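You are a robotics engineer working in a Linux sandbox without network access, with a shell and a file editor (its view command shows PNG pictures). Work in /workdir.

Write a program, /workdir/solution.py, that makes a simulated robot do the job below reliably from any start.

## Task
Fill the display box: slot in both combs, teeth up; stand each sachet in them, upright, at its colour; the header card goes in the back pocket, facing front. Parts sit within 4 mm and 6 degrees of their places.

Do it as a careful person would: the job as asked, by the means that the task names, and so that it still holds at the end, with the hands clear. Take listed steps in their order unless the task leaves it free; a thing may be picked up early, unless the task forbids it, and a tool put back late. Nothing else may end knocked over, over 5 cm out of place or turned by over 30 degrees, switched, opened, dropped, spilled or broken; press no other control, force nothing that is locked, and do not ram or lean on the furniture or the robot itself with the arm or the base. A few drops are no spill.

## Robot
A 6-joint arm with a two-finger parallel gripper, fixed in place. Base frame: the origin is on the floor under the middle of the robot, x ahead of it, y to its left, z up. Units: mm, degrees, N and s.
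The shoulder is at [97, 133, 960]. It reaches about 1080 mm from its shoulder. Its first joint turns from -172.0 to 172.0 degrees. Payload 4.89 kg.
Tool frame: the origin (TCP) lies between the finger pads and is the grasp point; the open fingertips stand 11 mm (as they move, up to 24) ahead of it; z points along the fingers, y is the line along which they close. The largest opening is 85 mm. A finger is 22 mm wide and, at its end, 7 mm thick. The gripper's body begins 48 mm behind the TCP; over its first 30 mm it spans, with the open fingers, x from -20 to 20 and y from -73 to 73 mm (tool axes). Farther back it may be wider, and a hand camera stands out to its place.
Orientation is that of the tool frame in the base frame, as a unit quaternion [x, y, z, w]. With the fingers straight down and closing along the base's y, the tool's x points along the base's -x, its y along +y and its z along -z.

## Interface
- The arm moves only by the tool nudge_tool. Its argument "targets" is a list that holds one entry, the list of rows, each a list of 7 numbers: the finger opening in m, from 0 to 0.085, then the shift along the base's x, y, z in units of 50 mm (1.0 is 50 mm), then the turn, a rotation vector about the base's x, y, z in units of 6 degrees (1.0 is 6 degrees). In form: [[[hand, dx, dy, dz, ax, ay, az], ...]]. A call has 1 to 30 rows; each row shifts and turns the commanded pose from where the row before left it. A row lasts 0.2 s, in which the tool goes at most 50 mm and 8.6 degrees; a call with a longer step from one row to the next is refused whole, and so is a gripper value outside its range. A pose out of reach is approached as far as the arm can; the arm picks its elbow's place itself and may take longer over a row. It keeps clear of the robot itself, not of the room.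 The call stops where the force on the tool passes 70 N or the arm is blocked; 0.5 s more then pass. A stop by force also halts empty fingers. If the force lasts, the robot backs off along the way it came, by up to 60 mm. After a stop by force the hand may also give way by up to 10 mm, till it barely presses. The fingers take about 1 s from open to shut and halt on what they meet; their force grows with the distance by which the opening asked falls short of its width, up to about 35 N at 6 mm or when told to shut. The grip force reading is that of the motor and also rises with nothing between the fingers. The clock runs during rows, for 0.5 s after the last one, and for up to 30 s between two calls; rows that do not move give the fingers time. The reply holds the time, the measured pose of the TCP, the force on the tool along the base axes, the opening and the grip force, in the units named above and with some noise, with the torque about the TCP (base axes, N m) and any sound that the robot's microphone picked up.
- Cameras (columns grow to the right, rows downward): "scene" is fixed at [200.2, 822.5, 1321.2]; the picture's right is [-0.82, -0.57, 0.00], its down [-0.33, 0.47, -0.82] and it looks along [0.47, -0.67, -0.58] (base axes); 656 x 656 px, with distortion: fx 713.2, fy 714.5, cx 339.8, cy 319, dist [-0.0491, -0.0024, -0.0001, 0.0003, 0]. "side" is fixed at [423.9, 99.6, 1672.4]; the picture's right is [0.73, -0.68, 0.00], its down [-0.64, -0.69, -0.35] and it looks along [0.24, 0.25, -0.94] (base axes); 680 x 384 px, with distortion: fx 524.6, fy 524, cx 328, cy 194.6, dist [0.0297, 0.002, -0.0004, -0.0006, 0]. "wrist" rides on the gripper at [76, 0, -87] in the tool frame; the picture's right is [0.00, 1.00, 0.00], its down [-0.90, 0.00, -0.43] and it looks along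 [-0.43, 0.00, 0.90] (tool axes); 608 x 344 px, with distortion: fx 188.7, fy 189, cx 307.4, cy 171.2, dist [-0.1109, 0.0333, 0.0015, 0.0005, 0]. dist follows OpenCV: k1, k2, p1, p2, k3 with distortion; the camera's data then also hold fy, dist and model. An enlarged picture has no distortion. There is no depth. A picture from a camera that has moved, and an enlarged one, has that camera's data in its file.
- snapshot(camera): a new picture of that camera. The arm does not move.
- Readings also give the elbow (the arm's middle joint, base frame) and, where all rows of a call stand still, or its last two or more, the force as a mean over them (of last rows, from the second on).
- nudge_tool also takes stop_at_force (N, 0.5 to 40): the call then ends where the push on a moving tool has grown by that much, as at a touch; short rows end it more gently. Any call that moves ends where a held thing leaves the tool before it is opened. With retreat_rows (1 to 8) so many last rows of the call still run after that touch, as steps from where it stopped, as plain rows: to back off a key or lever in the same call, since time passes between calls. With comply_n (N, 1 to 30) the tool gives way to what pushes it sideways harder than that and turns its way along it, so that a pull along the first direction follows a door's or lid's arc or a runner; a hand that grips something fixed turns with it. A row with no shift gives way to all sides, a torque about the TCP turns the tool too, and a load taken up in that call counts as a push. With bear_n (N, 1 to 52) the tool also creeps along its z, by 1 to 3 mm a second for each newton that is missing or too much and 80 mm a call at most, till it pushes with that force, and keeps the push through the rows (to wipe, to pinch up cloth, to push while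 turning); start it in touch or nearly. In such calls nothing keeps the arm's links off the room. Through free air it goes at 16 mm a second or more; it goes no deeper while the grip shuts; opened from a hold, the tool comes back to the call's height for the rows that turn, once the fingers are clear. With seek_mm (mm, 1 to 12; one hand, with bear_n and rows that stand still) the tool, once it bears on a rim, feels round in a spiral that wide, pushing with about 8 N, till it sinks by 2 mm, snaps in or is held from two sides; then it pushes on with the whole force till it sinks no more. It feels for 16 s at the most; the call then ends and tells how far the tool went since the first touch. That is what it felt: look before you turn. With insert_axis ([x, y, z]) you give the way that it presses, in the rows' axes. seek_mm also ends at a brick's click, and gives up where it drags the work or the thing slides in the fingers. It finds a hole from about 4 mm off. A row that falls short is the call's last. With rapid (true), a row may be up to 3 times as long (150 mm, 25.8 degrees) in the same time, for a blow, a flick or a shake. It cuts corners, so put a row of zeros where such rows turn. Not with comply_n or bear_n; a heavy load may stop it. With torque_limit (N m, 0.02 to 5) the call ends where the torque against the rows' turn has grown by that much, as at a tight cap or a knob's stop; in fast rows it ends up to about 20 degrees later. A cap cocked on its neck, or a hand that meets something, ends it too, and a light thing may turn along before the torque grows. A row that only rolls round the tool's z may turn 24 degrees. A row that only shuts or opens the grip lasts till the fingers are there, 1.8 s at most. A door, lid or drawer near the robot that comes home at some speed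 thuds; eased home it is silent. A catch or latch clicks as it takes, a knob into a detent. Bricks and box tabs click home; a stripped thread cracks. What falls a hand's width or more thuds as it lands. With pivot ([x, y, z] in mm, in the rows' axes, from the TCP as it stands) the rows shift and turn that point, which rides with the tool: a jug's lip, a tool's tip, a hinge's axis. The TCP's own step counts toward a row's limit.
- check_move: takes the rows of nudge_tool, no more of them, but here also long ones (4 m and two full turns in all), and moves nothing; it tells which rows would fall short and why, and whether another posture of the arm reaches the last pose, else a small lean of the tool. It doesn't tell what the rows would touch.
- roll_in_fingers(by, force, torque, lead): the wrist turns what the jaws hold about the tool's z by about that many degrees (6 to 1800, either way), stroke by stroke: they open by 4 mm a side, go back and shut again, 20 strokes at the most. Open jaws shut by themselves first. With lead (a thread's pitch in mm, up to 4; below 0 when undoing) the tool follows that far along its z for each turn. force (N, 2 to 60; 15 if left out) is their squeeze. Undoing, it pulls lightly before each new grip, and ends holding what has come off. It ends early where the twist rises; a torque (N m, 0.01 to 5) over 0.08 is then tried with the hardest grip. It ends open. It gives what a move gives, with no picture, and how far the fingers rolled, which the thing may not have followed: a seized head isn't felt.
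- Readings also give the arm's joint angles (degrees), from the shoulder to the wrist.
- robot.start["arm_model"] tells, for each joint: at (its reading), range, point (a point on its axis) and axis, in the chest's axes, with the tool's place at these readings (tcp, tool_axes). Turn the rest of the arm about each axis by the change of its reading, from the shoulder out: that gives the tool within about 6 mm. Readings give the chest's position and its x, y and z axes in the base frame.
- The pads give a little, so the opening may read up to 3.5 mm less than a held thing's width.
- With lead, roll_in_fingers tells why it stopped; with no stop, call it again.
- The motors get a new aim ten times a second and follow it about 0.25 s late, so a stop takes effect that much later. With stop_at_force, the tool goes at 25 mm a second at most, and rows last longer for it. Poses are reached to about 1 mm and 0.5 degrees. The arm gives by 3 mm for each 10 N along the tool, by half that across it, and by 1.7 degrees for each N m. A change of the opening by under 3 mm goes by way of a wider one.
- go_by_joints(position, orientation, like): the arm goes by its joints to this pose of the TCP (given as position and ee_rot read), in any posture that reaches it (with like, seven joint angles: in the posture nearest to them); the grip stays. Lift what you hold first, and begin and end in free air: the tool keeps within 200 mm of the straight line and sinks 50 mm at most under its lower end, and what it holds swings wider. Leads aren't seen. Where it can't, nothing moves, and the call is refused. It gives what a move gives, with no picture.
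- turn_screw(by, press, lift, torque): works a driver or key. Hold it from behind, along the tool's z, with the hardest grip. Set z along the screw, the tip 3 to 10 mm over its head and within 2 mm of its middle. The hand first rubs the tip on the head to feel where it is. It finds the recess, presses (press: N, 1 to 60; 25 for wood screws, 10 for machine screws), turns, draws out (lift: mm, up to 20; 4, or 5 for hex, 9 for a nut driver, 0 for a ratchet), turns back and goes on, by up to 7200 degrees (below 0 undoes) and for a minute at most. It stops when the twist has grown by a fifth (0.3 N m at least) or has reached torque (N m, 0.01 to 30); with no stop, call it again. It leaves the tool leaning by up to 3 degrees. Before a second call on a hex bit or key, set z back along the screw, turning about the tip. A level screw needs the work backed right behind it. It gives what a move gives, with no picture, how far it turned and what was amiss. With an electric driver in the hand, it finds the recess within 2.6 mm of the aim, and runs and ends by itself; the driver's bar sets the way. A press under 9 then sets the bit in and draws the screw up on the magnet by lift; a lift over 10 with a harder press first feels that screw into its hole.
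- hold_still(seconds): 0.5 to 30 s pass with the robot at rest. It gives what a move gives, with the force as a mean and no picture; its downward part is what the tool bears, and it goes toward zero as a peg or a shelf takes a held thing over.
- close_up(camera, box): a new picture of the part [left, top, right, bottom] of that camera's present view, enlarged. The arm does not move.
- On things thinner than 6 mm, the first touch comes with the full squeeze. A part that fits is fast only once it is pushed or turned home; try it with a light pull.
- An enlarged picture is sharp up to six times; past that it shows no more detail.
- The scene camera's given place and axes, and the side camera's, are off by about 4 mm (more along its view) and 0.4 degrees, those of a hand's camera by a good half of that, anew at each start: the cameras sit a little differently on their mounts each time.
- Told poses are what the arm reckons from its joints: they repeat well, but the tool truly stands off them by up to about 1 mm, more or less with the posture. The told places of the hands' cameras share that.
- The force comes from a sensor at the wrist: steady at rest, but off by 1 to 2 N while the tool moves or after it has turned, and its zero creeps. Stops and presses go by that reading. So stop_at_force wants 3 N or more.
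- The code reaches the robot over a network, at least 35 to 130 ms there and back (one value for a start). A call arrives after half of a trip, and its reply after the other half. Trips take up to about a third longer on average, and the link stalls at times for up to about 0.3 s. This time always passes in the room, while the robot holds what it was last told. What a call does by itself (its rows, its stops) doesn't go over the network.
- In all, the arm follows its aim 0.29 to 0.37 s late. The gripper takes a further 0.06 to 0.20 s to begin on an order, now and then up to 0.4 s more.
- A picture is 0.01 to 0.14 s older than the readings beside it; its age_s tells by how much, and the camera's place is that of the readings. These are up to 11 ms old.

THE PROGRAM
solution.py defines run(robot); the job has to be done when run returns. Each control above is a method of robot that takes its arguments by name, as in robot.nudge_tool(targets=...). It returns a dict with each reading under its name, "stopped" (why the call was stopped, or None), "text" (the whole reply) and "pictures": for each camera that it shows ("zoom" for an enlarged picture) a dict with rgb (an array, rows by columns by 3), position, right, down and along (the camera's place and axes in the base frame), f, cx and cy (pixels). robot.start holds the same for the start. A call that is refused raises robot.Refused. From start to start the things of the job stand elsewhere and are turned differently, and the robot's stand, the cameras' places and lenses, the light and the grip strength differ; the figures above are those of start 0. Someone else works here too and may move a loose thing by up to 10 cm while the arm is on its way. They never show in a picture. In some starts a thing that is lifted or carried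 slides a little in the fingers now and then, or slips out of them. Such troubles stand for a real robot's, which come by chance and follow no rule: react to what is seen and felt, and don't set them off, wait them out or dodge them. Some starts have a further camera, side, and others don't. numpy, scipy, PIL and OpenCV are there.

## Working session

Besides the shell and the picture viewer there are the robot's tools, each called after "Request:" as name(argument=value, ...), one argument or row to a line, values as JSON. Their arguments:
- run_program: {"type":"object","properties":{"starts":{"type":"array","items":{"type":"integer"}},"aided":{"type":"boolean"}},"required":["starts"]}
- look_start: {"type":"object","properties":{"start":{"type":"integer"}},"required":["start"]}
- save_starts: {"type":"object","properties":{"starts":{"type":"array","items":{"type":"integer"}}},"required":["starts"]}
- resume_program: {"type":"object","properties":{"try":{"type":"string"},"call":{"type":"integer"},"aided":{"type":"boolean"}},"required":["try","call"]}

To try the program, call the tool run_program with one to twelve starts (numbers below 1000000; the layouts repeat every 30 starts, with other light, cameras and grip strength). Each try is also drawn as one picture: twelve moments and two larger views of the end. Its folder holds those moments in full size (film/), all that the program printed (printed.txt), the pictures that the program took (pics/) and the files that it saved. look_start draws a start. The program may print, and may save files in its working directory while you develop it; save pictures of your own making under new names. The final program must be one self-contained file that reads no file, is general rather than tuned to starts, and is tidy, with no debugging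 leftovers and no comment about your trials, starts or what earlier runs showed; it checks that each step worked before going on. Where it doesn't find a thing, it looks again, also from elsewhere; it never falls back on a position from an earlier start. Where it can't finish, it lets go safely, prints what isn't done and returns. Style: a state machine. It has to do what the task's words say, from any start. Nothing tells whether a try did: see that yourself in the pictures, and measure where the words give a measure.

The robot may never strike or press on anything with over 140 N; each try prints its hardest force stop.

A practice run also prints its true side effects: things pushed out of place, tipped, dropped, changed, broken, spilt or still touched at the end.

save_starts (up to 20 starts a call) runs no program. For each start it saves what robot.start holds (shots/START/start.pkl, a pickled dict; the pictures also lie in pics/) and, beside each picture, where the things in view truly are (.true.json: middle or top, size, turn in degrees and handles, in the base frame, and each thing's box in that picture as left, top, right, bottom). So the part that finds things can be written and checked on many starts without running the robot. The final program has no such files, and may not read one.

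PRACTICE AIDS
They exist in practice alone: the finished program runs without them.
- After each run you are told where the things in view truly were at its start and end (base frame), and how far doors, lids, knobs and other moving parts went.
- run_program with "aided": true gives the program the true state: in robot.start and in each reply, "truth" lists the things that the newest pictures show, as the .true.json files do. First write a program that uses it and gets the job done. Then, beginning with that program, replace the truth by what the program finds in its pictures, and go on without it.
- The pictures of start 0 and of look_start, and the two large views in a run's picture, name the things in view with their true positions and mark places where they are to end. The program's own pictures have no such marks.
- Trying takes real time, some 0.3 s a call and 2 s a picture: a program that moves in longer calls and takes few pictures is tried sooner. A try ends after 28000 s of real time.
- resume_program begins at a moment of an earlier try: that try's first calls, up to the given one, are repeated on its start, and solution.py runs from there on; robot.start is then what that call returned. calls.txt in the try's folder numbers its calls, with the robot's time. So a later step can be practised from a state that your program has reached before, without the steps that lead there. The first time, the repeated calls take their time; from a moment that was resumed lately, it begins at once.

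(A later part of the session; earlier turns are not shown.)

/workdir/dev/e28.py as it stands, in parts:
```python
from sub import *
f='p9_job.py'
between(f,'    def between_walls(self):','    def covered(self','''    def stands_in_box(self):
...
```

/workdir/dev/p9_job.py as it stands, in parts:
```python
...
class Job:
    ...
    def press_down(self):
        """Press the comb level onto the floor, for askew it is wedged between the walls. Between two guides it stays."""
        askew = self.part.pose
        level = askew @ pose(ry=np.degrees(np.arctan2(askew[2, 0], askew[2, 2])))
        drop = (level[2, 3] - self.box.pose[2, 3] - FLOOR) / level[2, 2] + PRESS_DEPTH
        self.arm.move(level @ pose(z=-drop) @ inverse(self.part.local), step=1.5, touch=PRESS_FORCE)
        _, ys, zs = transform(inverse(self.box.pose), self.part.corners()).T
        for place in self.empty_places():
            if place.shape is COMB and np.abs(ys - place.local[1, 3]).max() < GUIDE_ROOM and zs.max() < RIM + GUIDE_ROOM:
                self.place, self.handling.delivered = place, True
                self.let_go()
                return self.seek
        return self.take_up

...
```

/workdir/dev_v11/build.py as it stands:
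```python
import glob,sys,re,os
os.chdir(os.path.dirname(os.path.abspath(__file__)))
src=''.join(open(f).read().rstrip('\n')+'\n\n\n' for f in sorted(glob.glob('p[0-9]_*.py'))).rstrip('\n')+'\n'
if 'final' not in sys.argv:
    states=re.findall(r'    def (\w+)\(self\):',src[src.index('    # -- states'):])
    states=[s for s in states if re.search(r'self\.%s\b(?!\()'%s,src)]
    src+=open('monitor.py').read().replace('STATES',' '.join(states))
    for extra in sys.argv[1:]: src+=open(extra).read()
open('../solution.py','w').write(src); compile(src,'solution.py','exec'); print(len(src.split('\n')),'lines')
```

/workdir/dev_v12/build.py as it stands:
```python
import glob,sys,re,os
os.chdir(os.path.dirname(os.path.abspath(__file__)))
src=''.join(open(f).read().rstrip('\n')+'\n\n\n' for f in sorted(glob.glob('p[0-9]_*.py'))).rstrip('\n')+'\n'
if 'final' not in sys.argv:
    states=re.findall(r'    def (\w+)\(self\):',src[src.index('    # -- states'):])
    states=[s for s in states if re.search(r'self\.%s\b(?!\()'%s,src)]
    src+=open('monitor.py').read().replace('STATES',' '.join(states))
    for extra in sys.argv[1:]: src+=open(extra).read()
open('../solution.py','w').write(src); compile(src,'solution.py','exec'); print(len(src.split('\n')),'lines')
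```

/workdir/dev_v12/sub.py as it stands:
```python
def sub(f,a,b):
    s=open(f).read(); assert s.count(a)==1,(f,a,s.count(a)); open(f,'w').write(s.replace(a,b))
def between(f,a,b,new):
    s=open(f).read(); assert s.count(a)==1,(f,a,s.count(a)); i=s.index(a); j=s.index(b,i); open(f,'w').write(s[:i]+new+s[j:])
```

Request:
run_program(
  starts=[7,14,23,28],
  aided=true,
)

```text
start 7: the program ran to its end; ended at 329 s after 162 calls; force stops 0; side effects: none; picture: runs/053_start7/film.png
truly, at the start (base frame, mm): display box middle [725.0, 357.0, 748.0], turned -47.0 degrees; card comb middle [605.0, 261.0, 745.0], turned -50.0 degrees; card comb middle [633.0, 284.0, 745.0], turned -50.0 degrees; mint sachet middle [762.0, 155.0, 764.0], turned 60.0 degrees; mint sachet middle [474.0, 478.0, 764.0], turned 48.0 degrees; mint sachet middle [842.0, 108.0, 764.0], turned 60.0 degrees; chamomile sachet middle [519.0, 436.0, 764.0], turned 48.0 degrees; chamomile sachet middle [815.0, 124.0, 764.0], turned 60.0 degrees; chamomile sachet middle [451.0, 499.0, 764.0], turned 48.0 degrees; hibiscus sachet middle [789.0, 139.0, 764.0], turned 60.0 degrees; hibiscus sachet middle [497.0, 457.0, 764.0], turned 48.0 degrees; hibiscus sachet middle [542.0, 415.0, 764.0], turned 48.0 degrees; header card middle [581.0, 504.0, 791.0], turned -45.0 degrees
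truly, at the end (base frame, mm): display box middle [721.0, 362.0, 748.0], turned -47.0 degrees; card comb middle [740.0, 379.0, 745.0], turned 133.0 degrees; card comb middle [697.0, 339.0, 745.0], turned -47.0 degrees; mint sachet middle [762.0, 155.0, 764.0], turned 60.0 degrees; mint sachet middle [474.0, 478.0, 764.0], turned 48.0 degrees; mint sachet middle [842.0, 108.0, 764.0], turned 60.0 degrees; chamomile sachet middle [519.0, 436.0, 764.0], turned 48.0 degrees; chamomile sachet middle [815.0, 124.0, 764.0], turned 60.0 degrees; chamomile sachet middle [451.0, 499.0, 764.0], turned 48.0 degrees; hibiscus sachet middle [789.0, 139.0, 764.0], turned 60.0 degrees; hibiscus sachet middle [497.0, 457.0, 764.0], turned 48.0 degrees; hibiscus sachet middle [542.0, 415.0, 764.0], turned 48.0 degrees; header card middle [581.0, 504.0, 791.0], turned -45.0 degrees; comb rack middle [619.0, 273.0, 728.0], turned 40.0 degrees; sachet rack middle [802.0, 131.0, 734.0], turned -30.0 degrees; crimping iron plug middle [1029.0, 315.0, 764.0], turned -135.0 degrees

start 14: the program ran to its end; ended at 319 s after 161 calls; force stops 0; side effects: none; picture: runs/053_start14/film.png
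truly, at the start (base frame, mm): display box middle [729.0, 407.0, 748.0], turned -43.0 degrees; card comb middle [605.0, 299.0, 745.0], turned -52.0 degrees; card comb middle [633.0, 321.0, 745.0], turned -52.0 degrees; mint sachet middle [761.0, 221.0, 764.0], turned 31.0 degrees; mint sachet middle [468.0, 489.0, 764.0], turned 59.0 degrees; mint sachet middle [808.0, 141.0, 764.0], turned 31.0 degrees; chamomile sachet middle [521.0, 457.0, 764.0], turned 59.0 degrees; chamomile sachet middle [792.0, 168.0, 764.0], turned 31.0 degrees; chamomile sachet middle [441.0, 505.0, 764.0], turned 59.0 degrees; hibiscus sachet middle [776.0, 195.0, 764.0], turned 31.0 degrees; hibiscus sachet middle [494.0, 473.0, 764.0], turned 59.0 degrees; hibiscus sachet middle [548.0, 441.0, 764.0], turned 59.0 degrees; header card middle [547.0, 610.0, 791.0], turned -12.0 degrees; sachet rack middle [494.0, 473.0, 734.0], turned -31.0 degrees
truly, at the end (base frame, mm): display box middle [730.0, 412.0, 748.0], turned -45.0 degrees; card comb middle [749.0, 430.0, 745.0], turned -45.0 degrees; card comb middle [706.0, 388.0, 745.0], turned 135.0 degrees; mint sachet middle [761.0, 221.0, 764.0], turned 31.0 degrees; mint sachet middle [468.0, 489.0, 764.0], turned 59.0 degrees; mint sachet middle [808.0, 141.0, 764.0], turned 31.0 degrees; chamomile sachet middle [521.0, 457.0, 764.0], turned 59.0 degrees; chamomile sachet middle [792.0, 168.0, 764.0], turned 31.0 degrees; chamomile sachet middle [441.0, 505.0, 764.0], turned 59.0 degrees; hibiscus sachet middle [776.0, 195.0, 764.0], turned 31.0 degrees; hibiscus sachet middle [494.0, 473.0, 764.0], turned 59.0 degrees; hibiscus sachet middle [548.0, 441.0, 764.0], turned 59.0 degrees; header card middle [547.0, 610.0, 791.0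], turned -12.0 degrees; comb rack middle [619.0, 310.0, 728.0], turned 38.0 degrees; sachet rack middle [784.0, 181.0, 734.0], turned -59.0 degrees; sachet rack middle [494.0, 473.0, 734.0], turned -31.0 degrees

start 23: the program ran to its end; ended at 314 s after 155 calls; force stops 0; side effects: none; picture: runs/053_start23/film.png
truly, at the start (base frame, mm): display box middle [820.0, 322.0, 748.0], turned -48.0 degrees; card comb middle [674.0, 259.0, 745.0], turned -40.0 degrees; card comb middle [698.0, 287.0, 745.0], turned -40.0 degrees; mint sachet middle [886.0, 188.0, 764.0], turned 48.0 degrees; mint sachet middle [524.0, 465.0, 764.0], turned 40.0 degrees; mint sachet middle [956.0, 126.0, 764.0], turned 48.0 degrees; chamomile sachet middle [564.0, 418.0, 764.0], turned 40.0 degrees; chamomile sachet middle [933.0, 146.0, 764.0], turned 48.0 degrees; chamomile sachet middle [504.0, 489.0, 764.0], turned 40.0 degrees; hibiscus sachet middle [909.0, 167.0, 764.0], turned 48.0 degrees; hibiscus sachet middle [544.0, 442.0, 764.0], turned 40.0 degrees; hibiscus sachet middle [584.0, 394.0, 764.0], turned 40.0 degrees; header card middle [649.0, 528.0, 791.0], turned -26.0 degrees
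truly, at the end (base frame, mm): display box middle [815.0, 325.0, 748.0], turned -48.0 degrees; card comb middle [835.0, 341.0, 745.0], turned -48.0 degrees; card comb middle [790.0, 302.0, 745.0], turned -48.0 degrees; mint sachet middle [886.0, 188.0, 764.0], turned 48.0 degrees; mint sachet middle [524.0, 465.0, 764.0], turned 40.0 degrees; mint sachet middle [956.0, 126.0, 764.0], turned 48.0 degrees; chamomile sachet middle [564.0, 418.0, 764.0], turned 40.0 degrees; chamomile sachet middle [933.0, 146.0, 764.0], turned 48.0 degrees; chamomile sachet middle [504.0, 489.0, 764.0], turned 40.0 degrees; hibiscus sachet middle [909.0, 167.0, 764.0], turned 48.0 degrees; hibiscus sachet middle [544.0, 442.0, 764.0], turned 40.0 degrees; hibiscus sachet middle [584.0, 394.0, 764.0], turned 40.0 degrees; header card middle [649.0, 528.0, 791.0], turned -26.0 degrees; sachet rack middle [921.0, 157.0, 734.0], turned -42.0 degrees; comb rack middle [686.0, 273.0, 728.0], turned 49.0 degrees; crimping iron plug middle [1099.0, 315.0, 764.0], turned -135.0 degrees

start 28: the program ran to its end; ended at 307 s after 154 calls; force stops 0; side effects: none; picture: runs/053_start28/film.png
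truly, at the start (base frame, mm): display box middle [748.0, 454.0, 748.0], turned -43.0 degrees; card comb middle [646.0, 353.0, 745.0], turned -51.0 degrees; card comb middle [674.0, 376.0, 745.0], turned -51.0 degrees; mint sachet middle [859.0, 330.0, 764.0], turned 67.0 degrees; mint sachet middle [520.0, 609.0, 764.0], turned 41.0 degrees; mint sachet middle [945.0, 293.0, 764.0], turned 67.0 degrees; chamomile sachet middle [560.0, 563.0, 764.0], turned 41.0 degrees; chamomile sachet middle [916.0, 305.0, 764.0], turned 67.0 degrees; chamomile sachet middle [499.0, 632.0, 764.0], turned 41.0 degrees; hibiscus sachet middle [888.0, 317.0, 764.0], turned 67.0 degrees; hibiscus sachet middle [540.0, 586.0, 764.0], turned 41.0 degrees; hibiscus sachet middle [581.0, 539.0, 764.0], turned 41.0 degrees; header card middle [627.0, 668.0, 791.0], turned -46.0 degrees
truly, at the end (base frame, mm): display box middle [744.0, 459.0, 748.0], turned -43.0 degrees; card comb middle [710.0, 424.0, 745.0], turned -43.0 degrees; card comb middle [761.0, 478.0, 745.0], turned 137.0 degrees; mint sachet middle [859.0, 330.0, 764.0], turned 67.0 degrees; mint sachet middle [520.0, 609.0, 764.0], turned 41.0 degrees; mint sachet middle [945.0, 293.0, 764.0], turned 67.0 degrees; chamomile sachet middle [560.0, 563.0, 764.0], turned 41.0 degrees; chamomile sachet middle [916.0, 305.0, 764.0], turned 67.0 degrees; chamomile sachet middle [499.0, 632.0, 764.0], turned 41.0 degrees; hibiscus sachet middle [888.0, 317.0, 764.0], turned 67.0 degrees; hibiscus sachet middle [540.0, 586.0, 764.0], turned 41.0 degrees; hibiscus sachet middle [581.0, 539.0, 764.0], turned 41.0 degrees; header card middle [627.0, 668.0, 791.0], turned -46.0 degrees; comb rack middle [660.0, 365.0, 728.0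], turned 39.0 degrees; crimping iron cord middle [843.0, 646.0, 729.0]; sachet rack middle [902.0, 311.0, 734.0], turned -23.0 degrees
```

```bash
cd /workdir; for r in runs/053_start*; do echo "== $r"; grep -E "^(PRINT|FALLEN|AFTER|END|Trace)" $r/log.txt | grep -v "PRINT found\|carry: dropped" | cut -c1-150; done
```

```text
== runs/053_start14
PRINT wedge fall tilt 7.2 y 1.9
FALLEN box ([729.0, 407.0, 748.0], -43.0, 0) | combs [-0.5 25.5 48. ] yaw 0 tilt 6; [ -11.6 -128.4   25. ] yaw -9 tilt 0;
PRINT rescue open 22 at [ 0.  0. 40.] tilt 6 direct cpu 10
PRINT press skipped
PRINT measure staying 0.00
PRINT the box did not stay behind as the comb was lifted
AFTER take_up box ([731.0, 406.0, 748.0], -43.0, 0) | combs [-1.2 26.2 49. ] yaw -1 tilt 6; [ -13.7 -129.    25. ] yaw -9 tilt 0;
PRINT rescue open 22 at [ 0.  0. 40.] tilt 6 direct cpu 8
AFTER press_down box ([733.0, 407.0, 748.0], -43.0, 0) | combs [ 0.9 26.9 25. ] yaw 0 tilt 0; [ -14.5 -131.1   25. ] yaw -9 tilt 0;
PRINT wedge guide tilt 6.3 y 0.0
FALLEN box ([730.0, 409.0, 748.0], -44.0, 0) | combs [ 0.5 26.9 25. ] yaw 0 tilt 0; [ -0.6 -32.5  52. ] yaw 0 tilt 7;
PRINT rescue open 22 at [ 0.  0. 40.] tilt 7 direct cpu 9
AFTER press_down box ([731.0, 410.0, 748.0], -44.0, 0) | combs [ 0.5 26.9 25. ] yaw 0 tilt 0; [ -0.6 -32.5  50. ] yaw 0 tilt 8;
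PRINT measure staying 0.98
AFTER take_up box ([731.0, 410.0, 748.0], -44.0, 0) | combs [ 0.5 26.9 25. ] yaw 0 tilt 0; [ -1.3 -33.2  96. ] yaw 0 tilt 7;
END box ([730.0, 412.0, 748.0], -45.0, 0) | combs [ 0.7 26.2 25. ] yaw 0 tilt 0; [  0.  -33.9  25. ] yaw 0 tilt 0;
PRINT combs ['back comb', 'front comb']
== runs/053_start23
PRINT wedge guide tilt 5.1 y 0.0
FALLEN box ([817.0, 325.0, 748.0], -48.0, 0) | combs [-0.7 26.2 47. ] yaw 0 tilt 5; [ -51.4 -113.9   25. ] yaw 8 tilt 0;
PRINT rescue open 22 at [ 0.  0. 40.] tilt 5 direct cpu 7
PRINT press skipped
PRINT measure staying 0.00
PRINT the box did not stay behind as the comb was lifted
AFTER take_up box ([818.0, 325.0, 748.0], -48.0, 0) | combs [-0.7 26.2 47. ] yaw 0 tilt 5; [ -52.1 -114.6   25. ] yaw 8 tilt 0;
PRINT rescue open 22 at [-30.5   0.   40. ] tilt 5 direct cpu 7
AFTER press_down box ([818.0, 324.0, 748.0], -48.0, 0) | combs [ 0.8 24.8 25. ] yaw 0 tilt 0; [ -52.8 -113.9   25. ] yaw 8 tilt 0;
PRINT wedge guide tilt 3.3 y 0.0
FALLEN box ([815.0, 326.0, 748.0], -48.0, 0) | combs [ 1.5 25.6 25. ] yaw 0 tilt 0; [  0.4 -34.   37. ] yaw 0 tilt 3;
PRINT rescue open 15 at [ 0.  0. 40.] tilt 3 direct cpu 9
AFTER press_down box ([815.0, 325.0, 748.0], -48.0, 0) | combs [ 1.5 25.6 25. ] yaw 0 tilt 0; [  0.4 -34.   25. ] yaw 0 tilt 0;
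END box ([815.0, 325.0, 748.0], -48.0, 0) | combs [ 1.5 25.6 25. ] yaw 0 tilt 0; [  0.4 -34.   25. ] yaw 0 tilt 0;
PRINT combs ['back comb', 'front comb']
== runs/053_start28
PRINT wedge beside tilt 5.4 y -14.5
FALLEN box ([746.0, 457.0, 748.0], -43.0, 0) | combs [  -2.2 -144.3   25. ] yaw -8 tilt 0; [-0.7 40.4 47. ] yaw 0 tilt 5;
PRINT rescue open 15 at [-30.5   0.   52. ] tilt 5 direct cpu 7
PRINT press skipped
PRINT measure staying 0.00
PRINT the box did not stay behind as the comb was lifted
AFTER take_up box ([746.0, 458.0, 748.0], -43.0, 0) | combs [  -1.5 -145.    25. ] yaw -8 tilt 0; [-0.7 40.4 48. ] yaw 0 tilt 5;
PRINT rescue open 15 at [-30.5   0.   52. ] tilt 5 direct cpu 6
AFTER press_down box ([747.0, 457.0, 748.0], -43.0, 0) | combs [  -2.9 -144.9   25. ] yaw -8 tilt 0; [ 0.7 40.3 25. ] yaw 0 tilt 2;
PRINT measure staying 0.95
AFTER take_up box ([747.0, 457.0, 748.0], -43.0, 0) | combs [  -2.9 -144.9   25. ] yaw -8 tilt 0; [ 0. 41. 67.] yaw 0 tilt 2;
PRINT wedge beside tilt 4.5 y 14.7
FALLEN box ([744.0, 459.0, 748.0], -43.0, 0) | combs [ -1.  -48.8  25. ] yaw 0 tilt 0; [-0.5 25.5 25. ] yaw 0 tilt 0;
PRINT rescue None cpu 10
PRINT the fingers have no room at the fallen comb
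PRINT rescue None cpu 10
PRINT rescue None cpu 10
PRINT rescue None cpu 10
PRINT the fingers have no room at the fallen comb
END box ([744.0, 459.0, 748.0], -43.0, 0) | combs [ -1.  -48.8  25. ] yaw 0 tilt 0; [-0.5 25.5 25. ] yaw 0 tilt 0;
PRINT combs ['back comb']
== runs/053_start7
PRINT wedge fall tilt 5.1 y -1.9
FALLEN box ([725.0, 357.0, 748.0], -47.0, 0) | combs [ 0.5 26.9 48. ] yaw 1 tilt 10; [  -9.4 -117.1   25. ] yaw -3 tilt 0;
PRINT rescue open 22 at [ 0.5 -0.  40.1] tilt 5 direct cpu 10
AFTER take_up box ([725.0, 357.0, 748.0], -47.0, 0) | combs [ 0.5 26.9 93. ] yaw 1 tilt 10; [  -9.4 -117.1   25. ] yaw -3 tilt 0;
PRINT wedge guide tilt 5.3 y 0.0
FALLEN box ([721.0, 362.0, 748.0], -47.0, 0) | combs [ 0.5 25.5 25. ] yaw 0 tilt 0; [ -0.2 -34.   47. ] yaw 0 tilt 5;
PRINT rescue open 22 at [ 0.  0. 40.] tilt 5 direct cpu 9
PRINT press skipped
PRINT measure staying 0.00
PRINT the box did not stay behind as the comb was lifted
AFTER take_up box ([721.0, 362.0, 748.0], -47.0, 0) | combs [ 0.5 25.5 25. ] yaw 0 tilt 0; [ -0.2 -34.   47. ] yaw 0 tilt 5;
PRINT rescue open 22 at [ 0.  0. 40.] tilt 5 direct cpu 8
AFTER press_down box ([721.0, 362.0, 748.0], -47.0, 0) | combs [ 0.5 25.5 25. ] yaw 0 tilt 0; [  0.5 -33.2  25. ] yaw 0 tilt 0;
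END box ([721.0, 362.0, 748.0], -47.0, 0) | combs [ 0.5 25.5 25. ] yaw 0 tilt 0; [  0.5 -33.2  25. ] yaw 0 tilt 0;
PRINT combs ['back comb', 'front comb']
```

```bash
cd /workdir/dev; python3 - <<'E'
from sub import *
sub('p9_job.py','"""Press the comb level onto the floor, for askew it is wedged between the walls. Between two guides it stays."""','"""Press the comb level onto the floor, for askew it wedges between the walls. Leave it if it is in guides."""')
E
python3 build.py final; cd ..; cp solution.py final_v4.py; rm -rf dev_v12; cp -r dev dev_v12; diff final_v3.py final_v4.py; awk '{ if (length($0)>m) m=length($0) } END {print m}' solution.py; python3 -m pyflakes solution.py 2>/dev/null; grep -n "open(\|pickle\|truth" solution.py
```

```text
1934 lines
1242a1243
> PRESS_FORCE, PRESS_DEPTH, GUIDE_ROOM = 10.0, 2.0, 8.0
1360a1362,1367
>     def stands_in_box(self):
>         """Whether the part at hand is a comb that stands or leans with both its ends between the walls."""
>         feet = transform(inverse(self.box.pose), self.part.corners()[::2])
>         inside = np.all(np.abs(feet) < (BOX_HALF_X + WALL, BOX_HALF_Y, RIM))
>         return self.part.shape is COMB and inside and lean_of(self.part.pose) < LYING
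> 
1852c1859
<         """Take a fallen part where the fingers have room, and lift it clear."""
---
>         """Take hold of a fallen part where the fingers have room."""
1871,1872c1878,1904
<         self.arm.move(shifted(self.arm.aim, BACK_OFF * uphill(grasp)), step=8)
<         return self.carry if handling.stance is None else self.put_back
---
>         return self.press_down if self.stands_in_box() else self.take_up
> 
>     def press_down(self):
>         """Press the comb level onto the floor, for askew it wedges between the walls. Leave it if it is in guides."""
>         askew = self.part.pose
>         level = askew @ pose(ry=np.degrees(np.arctan2(askew[2, 0], askew[2, 2])))
>         drop = (level[2, 3] - self.box.pose[2, 3] - FLOOR) / level[2, 2] + PRESS_DEPTH
>         self.arm.move(level @ pose(z=-drop) @ inverse(self.part.local), step=1.5, touch=PRESS_FORCE)
>         _, ys, zs = transform(inverse(self.box.pose), self.part.corners()).T
>         for place in self.empty_places():
>             if place.shape is COMB and np.abs(ys - place.local[1, 3]).max() < GUIDE_ROOM and zs.max() < RIM + GUIDE_ROOM:
>                 self.place, self.handling.delivered = place, True
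>                 self.let_go()
>                 return self.seek
>         return self.take_up
> 
>     def take_up(self):
>         """Lift the fallen part clear. Set a comb down again if the box does not stay behind."""
>         start, in_box = self.arm.aim, self.stands_in_box()
>         self.arm.move(shifted(start, BACK_OFF * uphill(start)), step=8)
>         if in_box and not measure(self.box, [self.arm.look(self.box.corners())], self.bodies, 8.0):
>             print("the box did not stay behind as the comb was lifted")
>             self.arm.move(start, step=3, touch=PRESS_FORCE)
>             self.let_go()
>             self.note_fallen()
>             return self.seek
>         return self.carry if self.handling.stance is None else self.put_back
130
```

Request:
run_program(
  starts=[248,249,250,251,252,253,254,255,256,257,258,259],
)

```text
start 248: the program ran to its end; ended at 475 s after 276 calls; force stops 0; side effects: none; picture: runs/054_start248/film.png
truly, at the start (base frame, mm): display box middle [758.0, 377.0, 748.0], turned -26.0 degrees; card comb middle [628.0, 252.0, 745.0], turned -38.0 degrees; card comb middle [650.0, 280.0, 745.0], turned -38.0 degrees; mint sachet middle [836.0, 229.0, 764.0], turned 51.0 degrees; mint sachet middle [523.0, 494.0, 764.0], turned 44.0 degrees; mint sachet middle [908.0, 170.0, 764.0], turned 51.0 degrees; chamomile sachet middle [566.0, 450.0, 764.0], turned 44.0 degrees; chamomile sachet middle [884.0, 189.0, 764.0], turned 51.0 degrees; chamomile sachet middle [502.0, 517.0, 764.0], turned 44.0 degrees; hibiscus sachet middle [860.0, 209.0, 764.0], turned 51.0 degrees; hibiscus sachet middle [545.0, 472.0, 764.0], turned 44.0 degrees; hibiscus sachet middle [588.0, 427.0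, 764.0], turned 44.0 degrees; header card middle [592.0, 592.0, 791.0], turned -42.0 degrees; comb rack middle [639.0, 266.0, 728.0], turned 52.0 degrees; sachet rack middle [872.0, 199.0, 734.0], turned -39.0 degrees; sachet rack middle [545.0, 472.0, 734.0], turned -46.0 degrees
truly, at the end (base frame, mm): display box middle [753.0, 380.0, 748.0], turned -25.0 degrees; card comb middle [738.0, 349.0, 745.0], turned -25.0 degrees; card comb middle [764.0, 404.0, 745.0], turned -25.0 degrees; mint sachet middle [693.0, 404.0, 776.0], turned 65.0 degrees; mint sachet middle [674.0, 414.0, 776.0], turned 65.0 degrees; mint sachet middle [711.0, 396.0, 776.0], turned 65.0 degrees; chamomile sachet middle [770.0, 368.0, 776.0], turned 65.0 degrees; chamomile sachet middle [751.0, 377.0, 776.0], turned 65.0 degrees; chamomile sachet middle [731.0, 385.0, 776.0], turned 65.0 degrees; hibiscus sachet middle [829.0, 340.0, 776.0], turned 65.0 degrees; hibiscus sachet middle [809.0, 349.0, 776.0], turned 65.0 degrees; hibiscus sachet middle [790.0, 358.0, 776.0], turned 65.0 degrees; header card middle [778.0, 435.0, 791.0], turned -25.0 degrees; sachet rack middle [873.0, 199.0, 734.0], turned -40.0 degrees; comb rack middle [640.0, 267.0, 728.0], turned 52.0 degrees; crimping iron plug middle [1064.0, 350.0, 764.0], turned -135.0 degrees
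The display box is filled.

start 249: the program ran to its end; ended at 469 s after 268 calls; force stops 0; side effects: none; picture: runs/054_start249/film.png
truly, at the start (base frame, mm): display box middle [763.0, 319.0, 748.0], turned -46.0 degrees; card comb middle [625.0, 188.0, 745.0], turned -54.0 degrees; card comb middle [654.0, 209.0, 745.0], turned -54.0 degrees; mint sachet middle [799.0, 149.0, 764.0], turned 43.0 degrees; mint sachet middle [496.0, 411.0, 764.0], turned 53.0 degrees; mint sachet middle [862.0, 81.0, 764.0], turned 43.0 degrees; chamomile sachet middle [546.0, 374.0, 764.0], turned 53.0 degrees; chamomile sachet middle [841.0, 104.0, 764.0], turned 43.0 degrees; chamomile sachet middle [471.0, 429.0, 764.0], turned 53.0 degrees; hibiscus sachet middle [820.0, 126.0, 764.0], turned 43.0 degrees; hibiscus sachet middle [521.0, 392.0, 764.0], turned 53.0 degrees; hibiscus sachet middle [571.0, 355.0, 764.0], turned 53.0 degrees; header card middle [640.0, 487.0, 791.0], turned -31.0 degrees; comb rack middle [639.0, 198.0, 728.0], turned 36.0 degrees; sachet rack middle [521.0, 392.0, 734.0], turned -37.0 degrees; sachet rack middle [830.0, 115.0, 734.0], turned -47.0 degrees
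truly, at the end (base frame, mm): display box middle [760.0, 323.0, 748.0], turned -46.0 degrees; card comb middle [778.0, 342.0, 745.0], turned -46.0 degrees; card comb middle [735.0, 300.0, 745.0], turned -46.0 degrees; mint sachet middle [727.0, 352.0, 776.0], turned 44.0 degrees; mint sachet middle [711.0, 367.0, 776.0], turned 44.0 degrees; mint sachet middle [696.0, 383.0, 776.0], turned 44.0 degrees; chamomile sachet middle [771.0, 306.0, 776.0], turned 44.0 degrees; chamomile sachet middle [741.0, 337.0, 776.0], turned 44.0 degrees; chamomile sachet middle [756.0, 320.0, 776.0], turned 44.0 degrees; hibiscus sachet middle [816.0, 259.0, 776.0], turned 44.0 degrees; hibiscus sachet middle [801.0, 275.0, 776.0], turned 44.0 degrees; hibiscus sachet middle [786.0, 290.0, 776.0], turned 44.0 degrees; header card middle [804.0, 368.0, 791.0], turned -46.0 degrees; sachet rack middle [831.0, 114.0, 734.0], turned -47.0 degrees; comb rack middle [639.0, 198.0, 728.0], turned 36.0 degrees; crimping iron plug middle [1064.0, 279.0, 764.0], turned -135.0 degrees
The display box is filled.

start 250: the program ran to its end; ended at 457 s after 272 calls; force stops 0; side effects: none; picture: runs/054_start250/film.png
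truly, at the start (base frame, mm): display box middle [694.0, 459.0, 748.0], turned -46.0 degrees; card comb middle [588.0, 328.0, 745.0], turned -42.0 degrees; card comb middle [612.0, 355.0, 745.0], turned -42.0 degrees; mint sachet middle [719.0, 257.0, 764.0], turned 61.0 degrees; mint sachet middle [416.0, 524.0, 764.0], turned 64.0 degrees; mint sachet middle [801.0, 212.0, 764.0], turned 61.0 degrees; chamomile sachet middle [471.0, 497.0, 764.0], turned 64.0 degrees; chamomile sachet middle [773.0, 227.0, 764.0], turned 61.0 degrees; chamomile sachet middle [388.0, 538.0, 764.0], turned 64.0 degrees; hibiscus sachet middle [746.0, 242.0, 764.0], turned 61.0 degrees; hibiscus sachet middle [443.0, 511.0, 764.0], turned 64.0 degrees; hibiscus sachet middle [499.0, 484.0, 764.0], turned 64.0 degrees; header card middle [559.0, 633.0, 791.0], turned -34.0 degrees
truly, at the end (base frame, mm): display box middle [690.0, 463.0, 748.0], turned -46.0 degrees; card comb middle [709.0, 482.0, 745.0], turned -46.0 degrees; card comb middle [666.0, 439.0, 745.0], turned -45.0 degrees; mint sachet middle [626.0, 523.0, 776.0], turned 45.0 degrees; mint sachet middle [642.0, 507.0, 776.0], turned 45.0 degrees; mint sachet middle [657.0, 492.0, 776.0], turned 45.0 degrees; chamomile sachet middle [671.0, 476.0, 776.0], turned 45.0 degrees; chamomile sachet middle [687.0, 461.0, 776.0], turned 45.0 degrees; chamomile sachet middle [701.0, 447.0, 776.0], turned 45.0 degrees; hibiscus sachet middle [746.0, 399.0, 776.0], turned 45.0 degrees; hibiscus sachet middle [731.0, 414.0, 776.0], turned 45.0 degrees; hibiscus sachet middle [717.0, 431.0, 776.0], turned 45.0 degrees; header card middle [734.0, 507.0, 791.0], turned -46.0 degrees; comb rack middle [600.0, 342.0, 728.0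], turned 48.0 degrees; sachet rack middle [760.0, 234.0, 734.0], turned -29.0 degrees; crimping iron plug middle [993.0, 421.0, 764.0], turned -135.0 degrees
The display box is filled.

start 251: the program ran to its end; ended at 466 s after 268 calls; force stops 0; side effects: none; picture: runs/054_start251/film.png
truly, at the start (base frame, mm): display box middle [789.0, 505.0, 748.0], turned -43.0 degrees; card comb middle [684.0, 357.0, 745.0], turned -39.0 degrees; card comb middle [707.0, 386.0, 745.0], turned -39.0 degrees; mint sachet middle [820.0, 284.0, 764.0], turned 35.0 degrees; mint sachet middle [540.0, 610.0, 764.0], turned 42.0 degrees; mint sachet middle [874.0, 208.0, 764.0], turned 35.0 degrees; chamomile sachet middle [582.0, 564.0, 764.0], turned 42.0 degrees; chamomile sachet middle [856.0, 234.0, 764.0], turned 35.0 degrees; chamomile sachet middle [519.0, 633.0, 764.0], turned 42.0 degrees; hibiscus sachet middle [838.0, 259.0, 764.0], turned 35.0 degrees; hibiscus sachet middle [561.0, 587.0, 764.0], turned 42.0 degrees; hibiscus sachet middle [602.0, 541.0, 764.0], turned 42.0 degrees; header card middle [649.0, 693.0, 791.0], turned -39.0 degrees
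truly, at the end (base frame, mm): display box middle [783.0, 509.0, 748.0], turned -43.0 degrees; card comb middle [801.0, 529.0, 745.0], turned -43.0 degrees; card comb middle [759.0, 485.0, 745.0], turned -43.0 degrees; mint sachet middle [749.0, 537.0, 776.0], turned 47.0 degrees; mint sachet middle [733.0, 552.0, 776.0], turned 47.0 degrees; mint sachet middle [717.0, 566.0, 776.0], turned 47.0 degrees; chamomile sachet middle [796.0, 493.0, 776.0], turned 47.0 degrees; chamomile sachet middle [764.0, 522.0, 776.0], turned 47.0 degrees; chamomile sachet middle [779.0, 508.0, 776.0], turned 47.0 degrees; hibiscus sachet middle [845.0, 447.0, 776.0], turned 47.0 degrees; hibiscus sachet middle [828.0, 462.0, 776.0], turned 47.0 degrees; hibiscus sachet middle [811.0, 478.0, 776.0], turned 47.0 degrees; header card middle [824.0, 554.0, 791.0], turned -43.0 degrees; comb rack middle [696.0, 372.0, 728.0], turned 51.0 degrees; sachet rack middle [847.0, 246.0, 734.0], turned -54.0 degrees; crimping iron cord middle [879.0, 681.0, 729.0]
The display box is filled.

start 252: the program ran to its end; ended at 463 s after 274 calls; force stops 0; side effects: none; picture: runs/054_start252/film.png
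truly, at the start (base frame, mm): display box middle [809.0, 339.0, 748.0], turned -48.0 degrees; card comb middle [693.0, 248.0, 745.0], turned -53.0 degrees; card comb middle [722.0, 270.0, 745.0], turned -53.0 degrees; mint sachet middle [862.0, 186.0, 764.0], turned 38.0 degrees; mint sachet middle [574.0, 483.0, 764.0], turned 9.0 degrees; mint sachet middle [919.0, 113.0, 764.0], turned 38.0 degrees; chamomile sachet middle [583.0, 422.0, 764.0], turned 9.0 degrees; chamomile sachet middle [900.0, 137.0, 764.0], turned 38.0 degrees; chamomile sachet middle [569.0, 513.0, 764.0], turned 9.0 degrees; hibiscus sachet middle [881.0, 161.0, 764.0], turned 38.0 degrees; hibiscus sachet middle [579.0, 452.0, 764.0], turned 9.0 degrees; hibiscus sachet middle [588.0, 391.0, 764.0], turned 9.0 degrees; header card middle [648.0, 565.0, 791.0], turned -53.0 degrees
truly, at the end (base frame, mm): display box middle [805.0, 344.0, 748.0], turned -48.0 degrees; card comb middle [825.0, 362.0, 745.0], turned -48.0 degrees; card comb middle [780.0, 321.0, 745.0], turned -48.0 degrees; mint sachet middle [773.0, 374.0, 776.0], turned 42.0 degrees; mint sachet middle [759.0, 390.0, 776.0], turned 42.0 degrees; mint sachet middle [744.0, 406.0, 776.0], turned 42.0 degrees; chamomile sachet middle [788.0, 358.0, 776.0], turned 42.0 degrees; chamomile sachet middle [802.0, 342.0, 776.0], turned 42.0 degrees; chamomile sachet middle [817.0, 325.0, 776.0], turned 42.0 degrees; hibiscus sachet middle [861.0, 276.0, 776.0], turned 42.0 degrees; hibiscus sachet middle [845.0, 294.0, 776.0], turned 42.0 degrees; hibiscus sachet middle [830.0, 310.0, 776.0], turned 42.0 degrees; header card middle [851.0, 386.0, 791.0], turned -48.0 degrees; sachet rack middle [890.0, 149.0, 734.0],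 turned -52.0 degrees; comb rack middle [708.0, 259.0, 728.0], turned 37.0 degrees; crimping iron plug middle [1099.0, 315.0, 764.0], turned -135.0 degrees
The display box is filled.

start 253: the program ran to its end; ended at 514 s after 272 calls; force stops 0; side effects: none; picture: runs/054_start253/film.png
truly, at the start (base frame, mm): display box middle [919.0, 387.0, 748.0], turned -38.0 degrees; card comb middle [723.0, 321.0, 745.0], turned -58.0 degrees; card comb middle [754.0, 340.0, 745.0], turned -58.0 degrees; mint sachet middle [871.0, 198.0, 764.0], turned 50.0 degrees; mint sachet middle [616.0, 547.0, 764.0], turned 58.0 degrees; mint sachet middle [942.0, 138.0, 764.0], turned 50.0 degrees; chamomile sachet middle [669.0, 514.0, 764.0], turned 58.0 degrees; chamomile sachet middle [918.0, 158.0, 764.0], turned 50.0 degrees; chamomile sachet middle [590.0, 563.0, 764.0], turned 58.0 degrees; hibiscus sachet middle [894.0, 178.0, 764.0], turned 50.0 degrees; hibiscus sachet middle [643.0, 530.0, 764.0], turned 58.0 degrees; hibiscus sachet middle [695.0, 497.0, 764.0], turned 58.0 degrees; header card middle [722.0, 619.0, 791.0], turned -43.0 degrees
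truly, at the end (base frame, mm): display box middle [915.0, 389.0, 748.0], turned -38.0 degrees; card comb middle [894.0, 362.0, 745.0], turned -38.0 degrees; card comb middle [931.0, 410.0, 745.0], turned -38.0 degrees; mint sachet middle [878.0, 413.0, 776.0], turned 52.0 degrees; mint sachet middle [844.0, 439.0, 776.0], turned 52.0 degrees; mint sachet middle [861.0, 426.0, 776.0], turned 52.0 degrees; chamomile sachet middle [930.0, 375.0, 776.0], turned 52.0 degrees; chamomile sachet middle [911.0, 386.0, 776.0], turned 52.0 degrees; chamomile sachet middle [895.0, 400.0, 776.0], turned 52.0 degrees; hibiscus sachet middle [963.0, 347.0, 776.0], turned 52.0 degrees; hibiscus sachet middle [980.0, 333.0, 776.0], turned 52.0 degrees; hibiscus sachet middle [946.0, 360.0, 776.0], turned 52.0 degrees; header card middle [951.0, 436.0, 791.0], turned -38.0 degrees; comb rack middle [739.0, 331.0, 728.0], turned 32.0 degrees; crimping iron cord middle [949.0, 610.0, 729.0]; card rack middle [721.0, 618.0, 733.0], turned 47.0 degrees
truly, parts that move: crimping iron jaw turns from 16 (shut) to 0 (open) degrees: 16 at the start, 16 to 16 on the way, 16 at the end
The display box is filled.

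start 254: the program ran to its end; ended at 466 s after 268 calls; force stops 0; side effects: none; picture: runs/054_start254/film.png
truly, at the start (base frame, mm): display box middle [729.0, 407.0, 748.0], turned -43.0 degrees; card comb middle [605.0, 299.0, 745.0], turned -52.0 degrees; card comb middle [633.0, 321.0, 745.0], turned -52.0 degrees; mint sachet middle [761.0, 221.0, 764.0], turned 31.0 degrees; mint sachet middle [468.0, 489.0, 764.0], turned 59.0 degrees; mint sachet middle [808.0, 141.0, 764.0], turned 31.0 degrees; chamomile sachet middle [521.0, 457.0, 764.0], turned 59.0 degrees; chamomile sachet middle [792.0, 168.0, 764.0], turned 31.0 degrees; chamomile sachet middle [441.0, 505.0, 764.0], turned 59.0 degrees; hibiscus sachet middle [776.0, 195.0, 764.0], turned 31.0 degrees; hibiscus sachet middle [494.0, 473.0, 764.0], turned 59.0 degrees; hibiscus sachet middle [548.0, 441.0, 764.0], turned 59.0 degrees; header card middle [547.0, 610.0, 791.0], turned -12.0 degrees; sachet rack middle [784.0, 181.0, 734.0], turned -59.0 degrees; comb rack middle [619.0, 310.0, 728.0], turned 38.0 degrees
truly, at the end (base frame, mm): display box middle [725.0, 410.0, 748.0], turned -43.0 degrees; card comb middle [702.0, 385.0, 745.0], turned -43.0 degrees; card comb middle [743.0, 429.0, 745.0], turned -43.0 degrees; mint sachet middle [692.0, 436.0, 776.0], turned 47.0 degrees; mint sachet middle [676.0, 452.0, 776.0], turned 47.0 degrees; mint sachet middle [659.0, 466.0, 776.0], turned 47.0 degrees; chamomile sachet middle [738.0, 393.0, 776.0], turned 47.0 degrees; chamomile sachet middle [707.0, 422.0, 776.0], turned 47.0 degrees; chamomile sachet middle [722.0, 407.0, 776.0], turned 47.0 degrees; hibiscus sachet middle [785.0, 348.0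, 776.0], turned 47.0 degrees; hibiscus sachet middle [769.0, 364.0, 776.0], turned 47.0 degrees; hibiscus sachet middle [754.0, 378.0, 776.0], turned 47.0 degrees; header card middle [767.0, 456.0, 791.0], turned -43.0 degrees; comb rack middle [619.0, 310.0, 728.0], turned 38.0 degrees; sachet rack middle [785.0, 181.0, 734.0], turned -59.0 degrees; crimping iron plug middle [1029.0, 385.0, 764.0], turned -135.0 degrees
The display box is filled.

start 255: the program ran to its end; ended at 474 s after 274 calls; force stops 0; side effects: none; picture: runs/054_start255/film.png
truly, at the start (base frame, mm): display box middle [835.0, 384.0, 748.0], turned -38.0 degrees; card comb middle [727.0, 245.0, 745.0], turned -39.0 degrees; card comb middle [750.0, 273.0, 745.0], turned -39.0 degrees; mint sachet middle [861.0, 171.0, 764.0], turned 48.0 degrees; mint sachet middle [592.0, 491.0, 764.0], turned 75.0 degrees; mint sachet middle [930.0, 109.0, 764.0], turned 48.0 degrees; chamomile sachet middle [652.0, 475.0, 764.0], turned 75.0 degrees; chamomile sachet middle [907.0, 130.0, 764.0], turned 48.0 degrees; chamomile sachet middle [562.0, 499.0, 764.0], turned 75.0 degrees; hibiscus sachet middle [884.0, 150.0, 764.0], turned 48.0 degrees; hibiscus sachet middle [622.0, 483.0, 764.0], turned 75.0 degrees; hibiscus sachet middle [682.0, 467.0, 764.0], turned 75.0 degrees; header card middle [706.0, 582.0, 791.0], turned -53.0 degrees; sachet rack middle [622.0, 483.0, 734.0], turned -15.0 degrees; comb rack middle [738.0, 259.0, 728.0], turned 51.0 degrees
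truly, at the end (base frame, mm): display box middle [831.0, 388.0, 748.0], turned -38.0 degrees; card comb middle [847.0, 409.0, 745.0], turned -38.0 degrees; card comb middle [810.0, 361.0, 745.0], turned -38.0 degrees; mint sachet middle [794.0, 412.0, 776.0], turned 52.0 degrees; mint sachet middle [777.0, 425.0, 776.0], turned 52.0 degrees; mint sachet middle [760.0, 439.0, 776.0], turned 52.0 degrees; chamomile sachet middle [845.0, 372.0, 776.0], turned 52.0 degrees; chamomile sachet middle [811.0, 399.0, 776.0], turned 52.0 degrees; chamomile sachet middle [828.0, 386.0, 776.0], turned 52.0 degrees; hibiscus sachet middle [896.0, 333.0, 776.0], turned 52.0 degrees; hibiscus sachet middle [880.0, 345.0, 776.0], turned 52.0 degrees; hibiscus sachet middle [862.0, 359.0, 776.0], turned 52.0 degrees; header card middle [868.0, 437.0, 791.0], turned -38.0 degrees; comb rack middle [738.0, 259.0, 728.0], turned 51.0 degrees; sachet rack middle [897.0, 139.0, 734.0], turned -42.0 degrees; crimping iron plug middle [1135.0, 350.0, 764.0], turned -135.0 degrees
The display box is filled.

start 256: the program ran to its end; ended at 506 s after 274 calls; force stops 0; side effects: none; picture: runs/054_start256/film.png
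truly, at the start (base frame, mm): display box middle [782.0, 460.0, 748.0], turned 148.0 degrees; card comb middle [670.0, 349.0, 745.0], turned -42.0 degrees; card comb middle [694.0, 375.0, 745.0], turned -42.0 degrees; mint sachet middle [857.0, 314.0, 764.0], turned 35.0 degrees; mint sachet middle [493.0, 595.0, 764.0], turned 48.0 degrees; mint sachet middle [910.0, 238.0, 764.0], turned 35.0 degrees; chamomile sachet middle [539.0, 553.0, 764.0], turned 48.0 degrees; chamomile sachet middle [892.0, 263.0, 764.0], turned 35.0 degrees; chamomile sachet middle [470.0, 615.0, 764.0], turned 48.0 degrees; hibiscus sachet middle [874.0, 289.0, 764.0], turned 35.0 degrees; hibiscus sachet middle [516.0, 574.0, 764.0], turned 48.0 degrees; hibiscus sachet middle [562.0, 532.0, 764.0], turned 48.0 degrees; header card middle [627.0, 606.0, 791.0], turned -40.0 degrees; comb rack middle [682.0, 362.0, 728.0], turned 48.0 degrees
truly, at the end (base frame, mm): display box middle [774.0, 464.0, 748.0], turned 147.0 degrees; card comb middle [793.0, 493.0, 745.0], turned -33.0 degrees; card comb middle [760.0, 442.0, 745.0], turned -33.0 degrees; mint sachet middle [813.0, 445.0, 776.0], turned 57.0 degrees; mint sachet middle [849.0, 421.0, 776.0], turned 57.0 degrees; mint sachet middle [831.0, 433.0, 776.0], turned 57.0 degrees; chamomile sachet middle [777.0, 467.0, 776.0], turned 57.0 degrees; chamomile sachet middle [759.0, 479.0, 776.0], turned 57.0 degrees; chamomile sachet middle [794.0, 456.0, 776.0], turned 57.0 degrees; hibiscus sachet middle [705.0, 514.0, 776.0], turned 57.0 degrees; hibiscus sachet middle [723.0, 503.0, 776.0], turned 57.0 degrees; hibiscus sachet middle [740.0, 491.0, 776.0], turned 57.0 degrees; header card middle [741.0, 413.0, 791.0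], turned 147.0 degrees; comb rack middle [682.0, 362.0, 728.0], turned 48.0 degrees; crimping iron cord middle [843.0, 645.0, 729.0]; card rack middle [627.0, 606.0, 733.0], turned 50.0 degrees
truly, parts that move: crimping iron jaw turns from 16 (shut) to 0 (open) degrees: 16 at the start, 16 to 16 on the way, 16 at the end
The display box is filled.

start 257: the program ran to its end; ended at 462 s after 274 calls; force stops 0; side effects: none; picture: runs/054_start257/film.png
truly, at the start (base frame, mm): display box middle [693.0, 382.0, 748.0], turned -45.0 degrees; card comb middle [581.0, 284.0, 745.0], turned -54.0 degrees; card comb middle [610.0, 305.0, 745.0], turned -54.0 degrees; mint sachet middle [770.0, 235.0, 764.0], turned 61.0 degrees; mint sachet middle [468.0, 497.0, 764.0], turned 65.0 degrees; mint sachet middle [852.0, 190.0, 764.0], turned 61.0 degrees; chamomile sachet middle [524.0, 471.0, 764.0], turned 65.0 degrees; chamomile sachet middle [825.0, 205.0, 764.0], turned 61.0 degrees; chamomile sachet middle [440.0, 511.0, 764.0], turned 65.0 degrees; hibiscus sachet middle [798.0, 220.0, 764.0], turned 61.0 degrees; hibiscus sachet middle [496.0, 484.0, 764.0], turned 65.0 degrees; hibiscus sachet middle [552.0, 457.0, 764.0], turned 65.0 degrees; header card middle [557.0, 594.0, 791.0], turned -51.0 degrees; comb rack middle [596.0, 295.0, 728.0], turned 36.0 degrees; sachet rack middle [811.0, 212.0, 734.0], turned -29.0 degrees
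truly, at the end (base frame, mm): display box middle [690.0, 385.0, 748.0], turned -45.0 degrees; card comb middle [709.0, 403.0, 745.0], turned -45.0 degrees; card comb middle [666.0, 360.0, 745.0], turned -44.0 degrees; mint sachet middle [626.0, 443.0, 776.0], turned 46.0 degrees; mint sachet middle [656.0, 412.0, 776.0], turned 46.0 degrees; mint sachet middle [641.0, 427.0, 776.0], turned 46.0 degrees; chamomile sachet middle [673.0, 397.0, 776.0], turned 46.0 degrees; chamomile sachet middle [687.0, 383.0, 776.0], turned 46.0 degrees; chamomile sachet middle [703.0, 368.0, 776.0], turned 46.0 degrees; hibiscus sachet middle [749.0, 322.0, 776.0], turned 46.0 degrees; hibiscus sachet middle [733.0, 337.0, 776.0], turned 45.0 degrees; hibiscus sachet middle [718.0, 352.0, 776.0], turned 46.0 degrees; header card middle [733.0, 430.0, 791.0], turned -45.0 degrees; comb rack middle [595.0, 294.0, 728.0], turned 36.0 degrees; crimping iron cord middle [772.0, 575.0, 729.0]; sachet rack middle [812.0, 212.0, 734.0], turned -30.0 degrees
The display box is filled.

start 258: the program ran to its end; ended at 476 s after 268 calls; force stops 0; side effects: none; picture: runs/054_start258/film.png
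truly, at the start (base frame, mm): display box middle [799.0, 488.0, 748.0], turned -45.0 degrees; card comb middle [697.0, 371.0, 745.0], turned -34.0 degrees; card comb middle [718.0, 401.0, 745.0], turned -34.0 degrees; mint sachet middle [851.0, 299.0, 764.0], turned 52.0 degrees; mint sachet middle [541.0, 646.0, 764.0], turned 36.0 degrees; mint sachet middle [925.0, 242.0, 764.0], turned 52.0 degrees; chamomile sachet middle [578.0, 596.0, 764.0], turned 36.0 degrees; chamomile sachet middle [900.0, 261.0, 764.0], turned 52.0 degrees; chamomile sachet middle [523.0, 672.0, 764.0], turned 36.0 degrees; hibiscus sachet middle [876.0, 280.0, 764.0], turned 52.0 degrees; hibiscus sachet middle [560.0, 621.0, 764.0], turned 36.0 degrees; hibiscus sachet middle [596.0, 571.0, 764.0], turned 36.0 degrees; header card middle [687.0, 681.0, 791.0], turned -50.0 degrees
truly, at the end (base frame, mm): display box middle [793.0, 493.0, 748.0], turned -45.0 degrees; card comb middle [812.0, 512.0, 745.0], turned -45.0 degrees; card comb middle [768.0, 469.0, 745.0], turned -45.0 degrees; mint sachet middle [744.0, 536.0, 776.0], turned 45.0 degrees; mint sachet middle [759.0, 521.0, 776.0], turned 45.0 degrees; mint sachet middle [729.0, 552.0, 776.0], turned 45.0 degrees; chamomile sachet middle [804.0, 475.0, 776.0], turned 45.0 degrees; chamomile sachet middle [789.0, 490.0, 776.0], turned 45.0 degrees; chamomile sachet middle [774.0, 506.0, 776.0], turned 45.0 degrees; hibiscus sachet middle [850.0, 429.0, 776.0], turned 45.0 degrees; hibiscus sachet middle [834.0, 444.0, 776.0], turned 45.0 degrees; hibiscus sachet middle [819.0, 460.0, 776.0], turned 45.0 degrees; header card middle [836.0, 534.0, 791.0], turned -45.0 degrees; comb rack middle [709.0, 388.0, 728.0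], turned 55.0 degrees; sachet rack middle [887.0, 271.0, 734.0], turned -38.0 degrees; crimping iron plug middle [1100.0, 456.0, 764.0], turned -135.0 degrees
truly, parts that move: crimping iron jaw turns from 16 (shut) to 0 (open) degrees: 16 at the start, 16 to 16 on the way, 16 at the end
The display box is filled.

start 259: the program ran to its end; ended at 448 s after 268 calls; force stops 0; side effects: none; picture: runs/054_start259/film.png
truly, at the start (base frame, mm): display box middle [748.0, 441.0, 748.0], turned -40.0 degrees; card comb middle [584.0, 370.0, 745.0], turned -44.0 degrees; card comb middle [609.0, 396.0, 745.0], turned -44.0 degrees; mint sachet middle [874.0, 341.0, 764.0], turned 19.0 degrees; mint sachet middle [530.0, 620.0, 764.0], turned 28.0 degrees; mint sachet middle [904.0, 253.0, 764.0], turned 19.0 degrees; chamomile sachet middle [560.0, 566.0, 764.0], turned 28.0 degrees; chamomile sachet middle [894.0, 282.0, 764.0], turned 19.0 degrees; chamomile sachet middle [515.0, 647.0, 764.0], turned 28.0 degrees; hibiscus sachet middle [884.0, 312.0, 764.0], turned 19.0 degrees; hibiscus sachet middle [545.0, 593.0, 764.0], turned 28.0 degrees; hibiscus sachet middle [574.0, 538.0, 764.0], turned 28.0 degrees; header card middle [651.0, 649.0, 791.0], turned -40.0 degrees
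truly, at the end (base frame, mm): display box middle [747.0, 442.0, 748.0], turned -39.0 degrees; card comb middle [764.0, 463.0, 745.0], turned -39.0 degrees; card comb middle [725.0, 416.0, 745.0], turned -39.0 degrees; mint sachet middle [711.0, 467.0, 776.0], turned 51.0 degrees; mint sachet middle [679.0, 495.0, 776.0], turned 51.0 degrees; mint sachet middle [694.0, 480.0, 776.0], turned 51.0 degrees; chamomile sachet middle [761.0, 426.0, 776.0], turned 51.0 degrees; chamomile sachet middle [744.0, 440.0, 776.0], turned 51.0 degrees; chamomile sachet middle [727.0, 454.0, 776.0], turned 51.0 degrees; hibiscus sachet middle [794.0, 398.0, 776.0], turned 51.0 degrees; hibiscus sachet middle [810.0, 385.0, 776.0], turned 51.0 degrees; hibiscus sachet middle [777.0, 414.0, 776.0], turned 51.0 degrees; header card middle [785.0, 490.0, 791.0], turned -39.0 degrees; sachet rack middle [890.0, 295.0, 734.0], turned -71.0 degrees; comb rack middle [597.0, 384.0, 728.0], turned 46.0 degrees; crimping iron plug middle [1064.0, 421.0, 764.0], turned -135.0 degrees
truly, parts that move: crimping iron switch slides from 0 (shut) to 7 (open) mm: 7 at the start, 7 to 7 on the way, 7 at the end
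The display box is filled.
```

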